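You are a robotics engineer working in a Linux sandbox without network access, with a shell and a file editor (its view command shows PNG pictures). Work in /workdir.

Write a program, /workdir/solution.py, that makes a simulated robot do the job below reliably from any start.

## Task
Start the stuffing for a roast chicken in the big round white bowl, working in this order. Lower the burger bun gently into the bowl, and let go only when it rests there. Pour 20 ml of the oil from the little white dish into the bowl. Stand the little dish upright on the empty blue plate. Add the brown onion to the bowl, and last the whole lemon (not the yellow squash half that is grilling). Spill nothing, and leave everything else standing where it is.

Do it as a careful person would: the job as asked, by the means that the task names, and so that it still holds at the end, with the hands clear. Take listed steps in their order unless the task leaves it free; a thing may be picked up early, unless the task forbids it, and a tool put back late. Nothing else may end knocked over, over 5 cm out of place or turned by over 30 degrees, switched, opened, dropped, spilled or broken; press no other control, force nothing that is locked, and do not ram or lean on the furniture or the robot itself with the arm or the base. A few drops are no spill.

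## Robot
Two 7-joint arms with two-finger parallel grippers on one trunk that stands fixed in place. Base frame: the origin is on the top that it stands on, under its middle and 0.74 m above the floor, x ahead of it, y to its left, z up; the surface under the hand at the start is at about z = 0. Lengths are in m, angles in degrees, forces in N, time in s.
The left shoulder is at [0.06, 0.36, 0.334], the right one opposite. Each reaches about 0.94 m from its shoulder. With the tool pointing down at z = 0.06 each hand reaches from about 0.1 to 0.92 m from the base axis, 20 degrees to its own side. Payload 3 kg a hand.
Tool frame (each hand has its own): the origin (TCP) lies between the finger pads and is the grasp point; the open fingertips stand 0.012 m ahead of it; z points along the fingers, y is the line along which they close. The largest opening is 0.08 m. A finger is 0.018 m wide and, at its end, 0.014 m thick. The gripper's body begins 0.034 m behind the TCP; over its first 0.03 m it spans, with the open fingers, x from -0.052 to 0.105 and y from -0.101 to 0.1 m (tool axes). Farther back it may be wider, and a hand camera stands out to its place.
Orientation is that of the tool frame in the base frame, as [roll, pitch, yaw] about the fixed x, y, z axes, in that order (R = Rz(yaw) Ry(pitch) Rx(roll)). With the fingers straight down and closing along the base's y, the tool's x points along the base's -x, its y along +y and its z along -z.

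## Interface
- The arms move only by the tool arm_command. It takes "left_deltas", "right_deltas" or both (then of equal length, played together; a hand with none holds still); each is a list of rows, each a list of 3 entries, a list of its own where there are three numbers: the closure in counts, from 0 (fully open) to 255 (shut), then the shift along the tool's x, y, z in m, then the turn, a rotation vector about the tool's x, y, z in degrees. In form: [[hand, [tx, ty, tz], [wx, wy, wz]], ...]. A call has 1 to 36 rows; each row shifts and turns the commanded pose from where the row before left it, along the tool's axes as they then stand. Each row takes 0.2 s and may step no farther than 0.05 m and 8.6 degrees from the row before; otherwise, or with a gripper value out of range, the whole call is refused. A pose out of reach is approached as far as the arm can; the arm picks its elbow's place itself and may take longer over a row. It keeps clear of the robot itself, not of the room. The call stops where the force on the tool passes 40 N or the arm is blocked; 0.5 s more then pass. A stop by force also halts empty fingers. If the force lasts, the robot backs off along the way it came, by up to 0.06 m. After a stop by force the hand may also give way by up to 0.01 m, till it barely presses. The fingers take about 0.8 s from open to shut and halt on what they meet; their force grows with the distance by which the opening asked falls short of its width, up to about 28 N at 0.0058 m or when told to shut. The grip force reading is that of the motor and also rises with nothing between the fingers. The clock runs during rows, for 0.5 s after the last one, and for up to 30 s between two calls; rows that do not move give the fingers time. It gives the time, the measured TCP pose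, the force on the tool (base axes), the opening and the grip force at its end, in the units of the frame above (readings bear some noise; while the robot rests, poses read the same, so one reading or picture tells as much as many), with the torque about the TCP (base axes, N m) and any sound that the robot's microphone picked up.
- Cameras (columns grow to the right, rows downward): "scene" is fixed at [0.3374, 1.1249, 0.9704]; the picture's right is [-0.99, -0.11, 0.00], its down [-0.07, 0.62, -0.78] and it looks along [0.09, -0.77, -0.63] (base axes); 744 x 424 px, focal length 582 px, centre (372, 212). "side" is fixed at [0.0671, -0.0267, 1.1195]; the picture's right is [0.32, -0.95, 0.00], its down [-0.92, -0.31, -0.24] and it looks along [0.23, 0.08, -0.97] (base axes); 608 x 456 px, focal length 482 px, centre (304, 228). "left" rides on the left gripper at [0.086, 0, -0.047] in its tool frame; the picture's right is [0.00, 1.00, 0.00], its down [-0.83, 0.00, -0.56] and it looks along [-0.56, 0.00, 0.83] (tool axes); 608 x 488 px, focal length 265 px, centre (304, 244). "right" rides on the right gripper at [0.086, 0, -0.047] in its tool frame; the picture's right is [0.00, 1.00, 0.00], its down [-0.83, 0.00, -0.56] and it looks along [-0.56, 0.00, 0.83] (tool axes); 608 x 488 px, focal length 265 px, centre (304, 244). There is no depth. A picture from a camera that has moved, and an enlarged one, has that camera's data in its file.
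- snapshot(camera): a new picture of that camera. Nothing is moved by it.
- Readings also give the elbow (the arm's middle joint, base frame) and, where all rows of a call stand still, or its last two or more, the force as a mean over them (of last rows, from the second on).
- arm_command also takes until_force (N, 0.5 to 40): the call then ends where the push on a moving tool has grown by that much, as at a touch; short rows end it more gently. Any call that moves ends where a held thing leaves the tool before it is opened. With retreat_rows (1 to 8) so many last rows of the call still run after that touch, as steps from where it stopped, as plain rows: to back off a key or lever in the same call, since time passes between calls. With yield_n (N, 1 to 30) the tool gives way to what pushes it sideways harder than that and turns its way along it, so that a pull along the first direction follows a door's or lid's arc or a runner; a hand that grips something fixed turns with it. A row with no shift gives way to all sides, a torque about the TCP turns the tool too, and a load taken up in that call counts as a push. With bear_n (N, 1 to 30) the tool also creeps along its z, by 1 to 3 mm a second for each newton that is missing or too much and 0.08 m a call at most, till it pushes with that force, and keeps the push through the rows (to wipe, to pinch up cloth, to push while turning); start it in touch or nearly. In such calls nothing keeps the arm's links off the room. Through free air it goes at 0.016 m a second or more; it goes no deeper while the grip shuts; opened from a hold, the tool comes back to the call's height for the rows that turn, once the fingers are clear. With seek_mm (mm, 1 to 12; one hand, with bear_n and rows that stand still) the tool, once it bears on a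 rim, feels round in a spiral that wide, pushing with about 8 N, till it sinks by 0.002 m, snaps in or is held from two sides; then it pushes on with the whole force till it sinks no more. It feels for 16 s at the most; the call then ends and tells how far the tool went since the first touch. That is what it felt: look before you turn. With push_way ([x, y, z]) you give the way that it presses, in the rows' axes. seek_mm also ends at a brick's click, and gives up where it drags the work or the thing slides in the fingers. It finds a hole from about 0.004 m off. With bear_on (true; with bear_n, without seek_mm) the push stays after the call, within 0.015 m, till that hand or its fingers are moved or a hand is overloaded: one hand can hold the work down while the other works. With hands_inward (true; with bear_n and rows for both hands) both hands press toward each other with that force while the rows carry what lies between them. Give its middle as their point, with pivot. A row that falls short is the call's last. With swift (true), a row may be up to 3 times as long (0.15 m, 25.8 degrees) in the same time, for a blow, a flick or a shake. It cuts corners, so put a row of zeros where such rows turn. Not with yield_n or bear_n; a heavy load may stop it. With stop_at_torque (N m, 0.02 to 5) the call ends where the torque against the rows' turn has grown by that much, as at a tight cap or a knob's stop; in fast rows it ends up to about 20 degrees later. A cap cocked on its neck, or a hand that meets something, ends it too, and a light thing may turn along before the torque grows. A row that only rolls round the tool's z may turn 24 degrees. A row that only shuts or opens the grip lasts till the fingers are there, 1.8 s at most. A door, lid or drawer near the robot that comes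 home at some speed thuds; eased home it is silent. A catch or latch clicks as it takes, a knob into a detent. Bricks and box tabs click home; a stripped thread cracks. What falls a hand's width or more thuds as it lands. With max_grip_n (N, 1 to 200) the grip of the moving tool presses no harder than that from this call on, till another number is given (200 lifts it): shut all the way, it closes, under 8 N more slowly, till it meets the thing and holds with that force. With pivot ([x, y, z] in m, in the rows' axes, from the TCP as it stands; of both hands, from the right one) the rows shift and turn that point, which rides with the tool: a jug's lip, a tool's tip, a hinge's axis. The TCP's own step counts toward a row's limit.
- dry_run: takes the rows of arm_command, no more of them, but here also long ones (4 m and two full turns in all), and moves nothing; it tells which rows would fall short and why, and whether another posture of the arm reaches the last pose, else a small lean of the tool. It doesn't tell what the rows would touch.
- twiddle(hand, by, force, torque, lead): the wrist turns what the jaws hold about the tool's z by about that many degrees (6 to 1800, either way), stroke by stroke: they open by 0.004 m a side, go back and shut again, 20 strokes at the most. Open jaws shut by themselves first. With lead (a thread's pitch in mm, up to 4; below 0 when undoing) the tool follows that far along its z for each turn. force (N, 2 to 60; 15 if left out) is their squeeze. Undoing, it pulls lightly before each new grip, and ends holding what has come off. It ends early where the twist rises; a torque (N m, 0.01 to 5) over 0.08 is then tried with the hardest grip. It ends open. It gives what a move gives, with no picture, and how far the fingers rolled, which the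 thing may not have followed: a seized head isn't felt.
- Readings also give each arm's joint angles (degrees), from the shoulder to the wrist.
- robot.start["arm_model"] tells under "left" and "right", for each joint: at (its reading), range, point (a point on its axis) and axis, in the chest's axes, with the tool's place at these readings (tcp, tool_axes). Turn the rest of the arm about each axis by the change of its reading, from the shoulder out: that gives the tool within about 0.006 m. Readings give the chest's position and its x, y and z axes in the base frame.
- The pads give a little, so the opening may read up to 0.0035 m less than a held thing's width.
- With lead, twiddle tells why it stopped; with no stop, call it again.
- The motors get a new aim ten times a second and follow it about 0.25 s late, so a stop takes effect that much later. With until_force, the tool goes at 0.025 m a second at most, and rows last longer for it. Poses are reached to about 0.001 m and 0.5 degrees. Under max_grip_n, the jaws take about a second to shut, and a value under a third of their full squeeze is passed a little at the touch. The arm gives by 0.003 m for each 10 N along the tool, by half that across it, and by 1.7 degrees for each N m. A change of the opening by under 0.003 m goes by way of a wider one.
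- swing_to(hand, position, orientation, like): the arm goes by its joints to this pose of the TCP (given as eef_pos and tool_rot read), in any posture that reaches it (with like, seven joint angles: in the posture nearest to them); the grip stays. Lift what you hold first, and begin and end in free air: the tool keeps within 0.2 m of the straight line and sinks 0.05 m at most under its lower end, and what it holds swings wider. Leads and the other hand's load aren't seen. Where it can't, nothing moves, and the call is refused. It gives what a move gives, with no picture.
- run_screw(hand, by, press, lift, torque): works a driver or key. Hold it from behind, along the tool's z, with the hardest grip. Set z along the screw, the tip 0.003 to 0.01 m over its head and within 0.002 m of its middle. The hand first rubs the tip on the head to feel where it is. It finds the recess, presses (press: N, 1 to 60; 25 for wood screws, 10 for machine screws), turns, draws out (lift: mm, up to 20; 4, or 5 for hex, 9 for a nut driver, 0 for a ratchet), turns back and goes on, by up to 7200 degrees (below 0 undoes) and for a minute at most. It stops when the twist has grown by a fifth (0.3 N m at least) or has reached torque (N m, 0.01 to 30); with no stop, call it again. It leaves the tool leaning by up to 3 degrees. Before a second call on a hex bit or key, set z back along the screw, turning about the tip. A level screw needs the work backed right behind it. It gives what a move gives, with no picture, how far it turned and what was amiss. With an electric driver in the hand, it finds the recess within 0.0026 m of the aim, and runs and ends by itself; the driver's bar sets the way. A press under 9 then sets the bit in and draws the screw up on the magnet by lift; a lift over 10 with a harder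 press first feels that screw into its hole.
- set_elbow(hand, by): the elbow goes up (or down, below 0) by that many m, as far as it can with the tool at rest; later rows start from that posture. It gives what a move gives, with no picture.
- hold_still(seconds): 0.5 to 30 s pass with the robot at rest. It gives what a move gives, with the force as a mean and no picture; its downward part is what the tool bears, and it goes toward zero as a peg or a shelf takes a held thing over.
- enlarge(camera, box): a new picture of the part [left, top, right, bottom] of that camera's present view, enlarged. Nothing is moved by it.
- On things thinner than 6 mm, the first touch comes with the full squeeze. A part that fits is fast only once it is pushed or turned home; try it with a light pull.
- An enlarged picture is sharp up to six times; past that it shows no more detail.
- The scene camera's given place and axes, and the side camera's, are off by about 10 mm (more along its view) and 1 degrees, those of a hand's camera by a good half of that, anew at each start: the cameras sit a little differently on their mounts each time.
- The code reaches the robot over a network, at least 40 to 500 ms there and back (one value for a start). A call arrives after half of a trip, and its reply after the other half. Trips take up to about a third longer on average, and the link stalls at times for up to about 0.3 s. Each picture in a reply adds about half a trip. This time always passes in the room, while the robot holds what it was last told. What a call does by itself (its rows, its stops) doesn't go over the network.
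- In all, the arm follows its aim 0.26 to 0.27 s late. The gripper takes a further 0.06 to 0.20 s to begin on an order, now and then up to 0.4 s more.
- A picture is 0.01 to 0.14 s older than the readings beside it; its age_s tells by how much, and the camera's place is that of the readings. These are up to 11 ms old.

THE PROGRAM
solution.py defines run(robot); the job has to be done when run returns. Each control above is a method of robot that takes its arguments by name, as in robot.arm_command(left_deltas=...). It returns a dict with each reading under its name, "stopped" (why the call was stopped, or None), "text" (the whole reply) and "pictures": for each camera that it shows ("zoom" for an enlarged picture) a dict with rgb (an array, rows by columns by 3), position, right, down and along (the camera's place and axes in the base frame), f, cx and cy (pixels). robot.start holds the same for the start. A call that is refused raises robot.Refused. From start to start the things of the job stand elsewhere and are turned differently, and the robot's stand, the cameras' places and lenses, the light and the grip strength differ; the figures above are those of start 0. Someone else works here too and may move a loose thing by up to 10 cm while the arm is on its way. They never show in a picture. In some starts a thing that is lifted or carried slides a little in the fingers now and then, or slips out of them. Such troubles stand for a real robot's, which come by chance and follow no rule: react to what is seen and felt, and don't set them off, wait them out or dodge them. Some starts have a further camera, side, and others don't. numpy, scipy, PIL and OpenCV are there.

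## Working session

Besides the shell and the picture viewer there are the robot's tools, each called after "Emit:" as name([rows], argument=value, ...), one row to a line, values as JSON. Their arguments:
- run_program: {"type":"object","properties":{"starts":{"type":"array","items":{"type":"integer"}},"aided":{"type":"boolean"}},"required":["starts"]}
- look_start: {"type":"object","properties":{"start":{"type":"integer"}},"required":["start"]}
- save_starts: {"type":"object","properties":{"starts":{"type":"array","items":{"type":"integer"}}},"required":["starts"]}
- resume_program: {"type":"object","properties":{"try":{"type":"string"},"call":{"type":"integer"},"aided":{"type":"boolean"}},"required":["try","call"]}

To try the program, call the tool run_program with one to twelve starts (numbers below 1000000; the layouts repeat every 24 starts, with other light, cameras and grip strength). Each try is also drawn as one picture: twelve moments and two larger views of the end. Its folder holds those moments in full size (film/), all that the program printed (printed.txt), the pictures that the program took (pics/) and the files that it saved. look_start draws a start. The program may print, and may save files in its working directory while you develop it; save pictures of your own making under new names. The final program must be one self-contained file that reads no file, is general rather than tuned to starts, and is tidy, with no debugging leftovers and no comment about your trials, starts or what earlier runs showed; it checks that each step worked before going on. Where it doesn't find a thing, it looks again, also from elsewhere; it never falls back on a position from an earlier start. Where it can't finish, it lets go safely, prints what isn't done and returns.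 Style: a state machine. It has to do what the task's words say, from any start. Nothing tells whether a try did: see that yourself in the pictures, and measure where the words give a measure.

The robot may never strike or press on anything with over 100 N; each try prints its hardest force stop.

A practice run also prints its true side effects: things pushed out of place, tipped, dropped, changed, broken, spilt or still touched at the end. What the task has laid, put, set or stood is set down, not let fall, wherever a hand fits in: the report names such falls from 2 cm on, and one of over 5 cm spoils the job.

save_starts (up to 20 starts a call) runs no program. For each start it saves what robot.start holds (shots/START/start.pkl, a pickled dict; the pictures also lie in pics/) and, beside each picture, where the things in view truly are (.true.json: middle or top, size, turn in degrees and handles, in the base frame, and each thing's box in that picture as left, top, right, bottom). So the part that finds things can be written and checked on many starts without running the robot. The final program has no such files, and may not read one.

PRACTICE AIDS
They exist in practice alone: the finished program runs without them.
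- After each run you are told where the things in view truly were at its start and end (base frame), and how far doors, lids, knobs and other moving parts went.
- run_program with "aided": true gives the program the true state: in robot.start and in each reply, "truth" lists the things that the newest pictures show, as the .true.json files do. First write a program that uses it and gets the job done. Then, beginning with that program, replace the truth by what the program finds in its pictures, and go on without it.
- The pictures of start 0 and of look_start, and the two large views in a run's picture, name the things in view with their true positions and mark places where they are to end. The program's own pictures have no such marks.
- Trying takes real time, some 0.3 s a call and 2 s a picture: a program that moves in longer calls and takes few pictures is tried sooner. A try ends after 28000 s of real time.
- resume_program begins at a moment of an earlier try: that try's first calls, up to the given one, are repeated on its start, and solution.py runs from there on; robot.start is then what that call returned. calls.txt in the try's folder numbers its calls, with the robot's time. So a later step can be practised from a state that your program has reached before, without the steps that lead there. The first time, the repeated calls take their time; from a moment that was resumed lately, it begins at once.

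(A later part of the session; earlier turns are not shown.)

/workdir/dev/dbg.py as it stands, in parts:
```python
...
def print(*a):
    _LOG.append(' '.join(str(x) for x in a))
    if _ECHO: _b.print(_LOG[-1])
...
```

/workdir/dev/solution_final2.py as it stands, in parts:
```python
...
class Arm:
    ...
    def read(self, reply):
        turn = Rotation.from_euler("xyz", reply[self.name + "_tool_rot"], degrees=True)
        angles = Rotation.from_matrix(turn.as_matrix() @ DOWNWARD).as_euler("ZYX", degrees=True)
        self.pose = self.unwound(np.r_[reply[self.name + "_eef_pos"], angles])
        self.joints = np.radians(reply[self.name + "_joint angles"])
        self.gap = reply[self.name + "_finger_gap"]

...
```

View /workdir/dev/v.png

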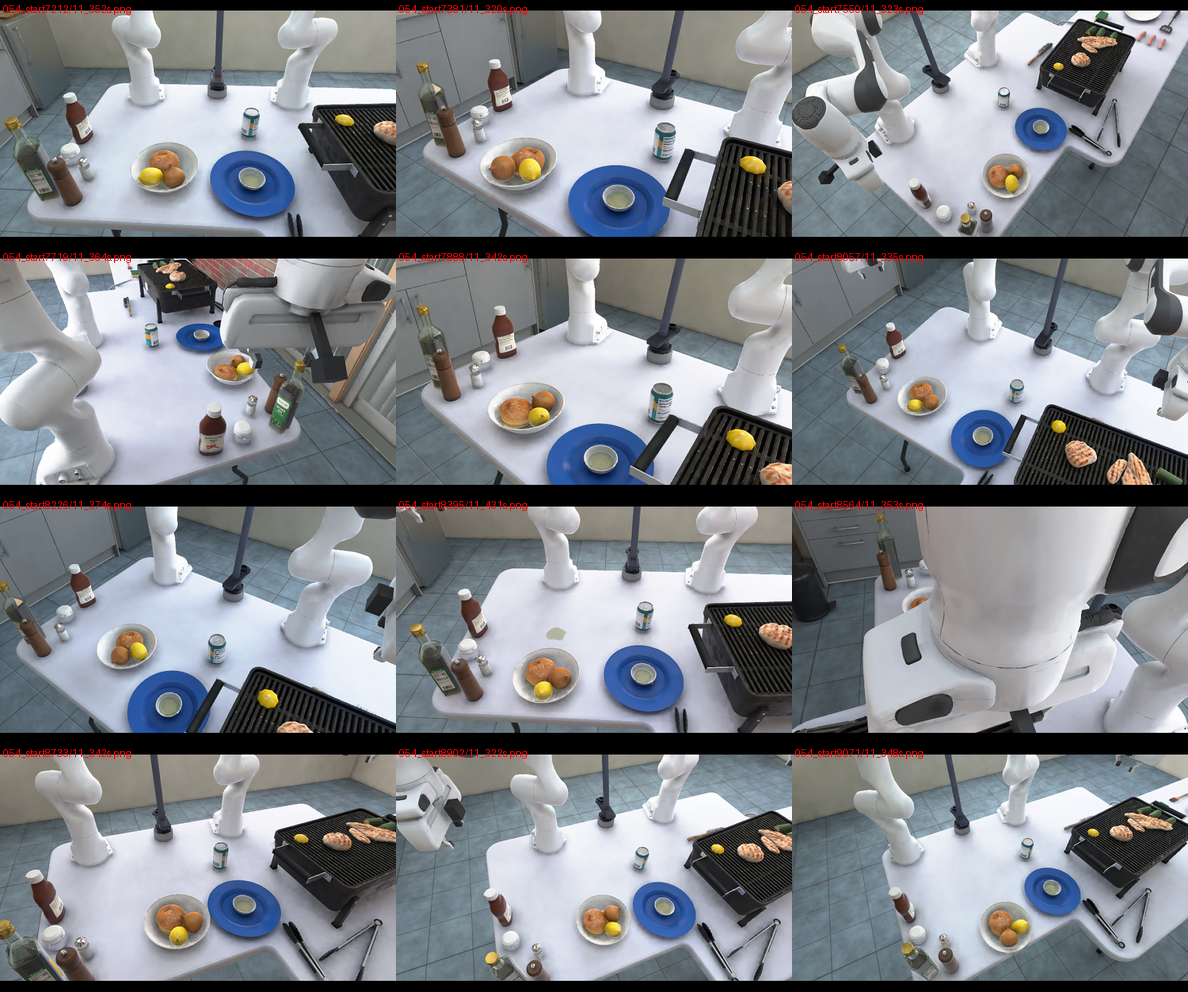

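```bash
cd /workdir; md5sum solution.py runs/052_start2424/solution.py runs/054_start9071/solution.py; grep -n "open(\|pickle\|truth\|import os\|import sys\|time.sleep" solution.py; grep -n -i "trial\|earlier run\|start [0-9]\|debug\|TODO:" solution.py; grep -n "print(" solution.py; python3 -c "import ast;ast.parse(open('solution.py').read());print('parses')"
```

```text
cf7f03587d77d826a59d80c275d58d63  solution.py
cf7f03587d77d826a59d80c275d58d63  runs/052_start2424/solution.py
cf7f03587d77d826a59d80c275d58d63  runs/054_start9071/solution.py
1173:            if "oil" in self.todo:
1273:        if not self.todo:
972:                print(f"{state.__name__}: {trouble}")
977:        print("Not done: " + "; ".join(STEPS[step] for step in self.todo) if self.todo else "All steps are done.")
979:            print("Amiss: " + "; ".join(dict.fromkeys(self.mishaps)))
parses
```

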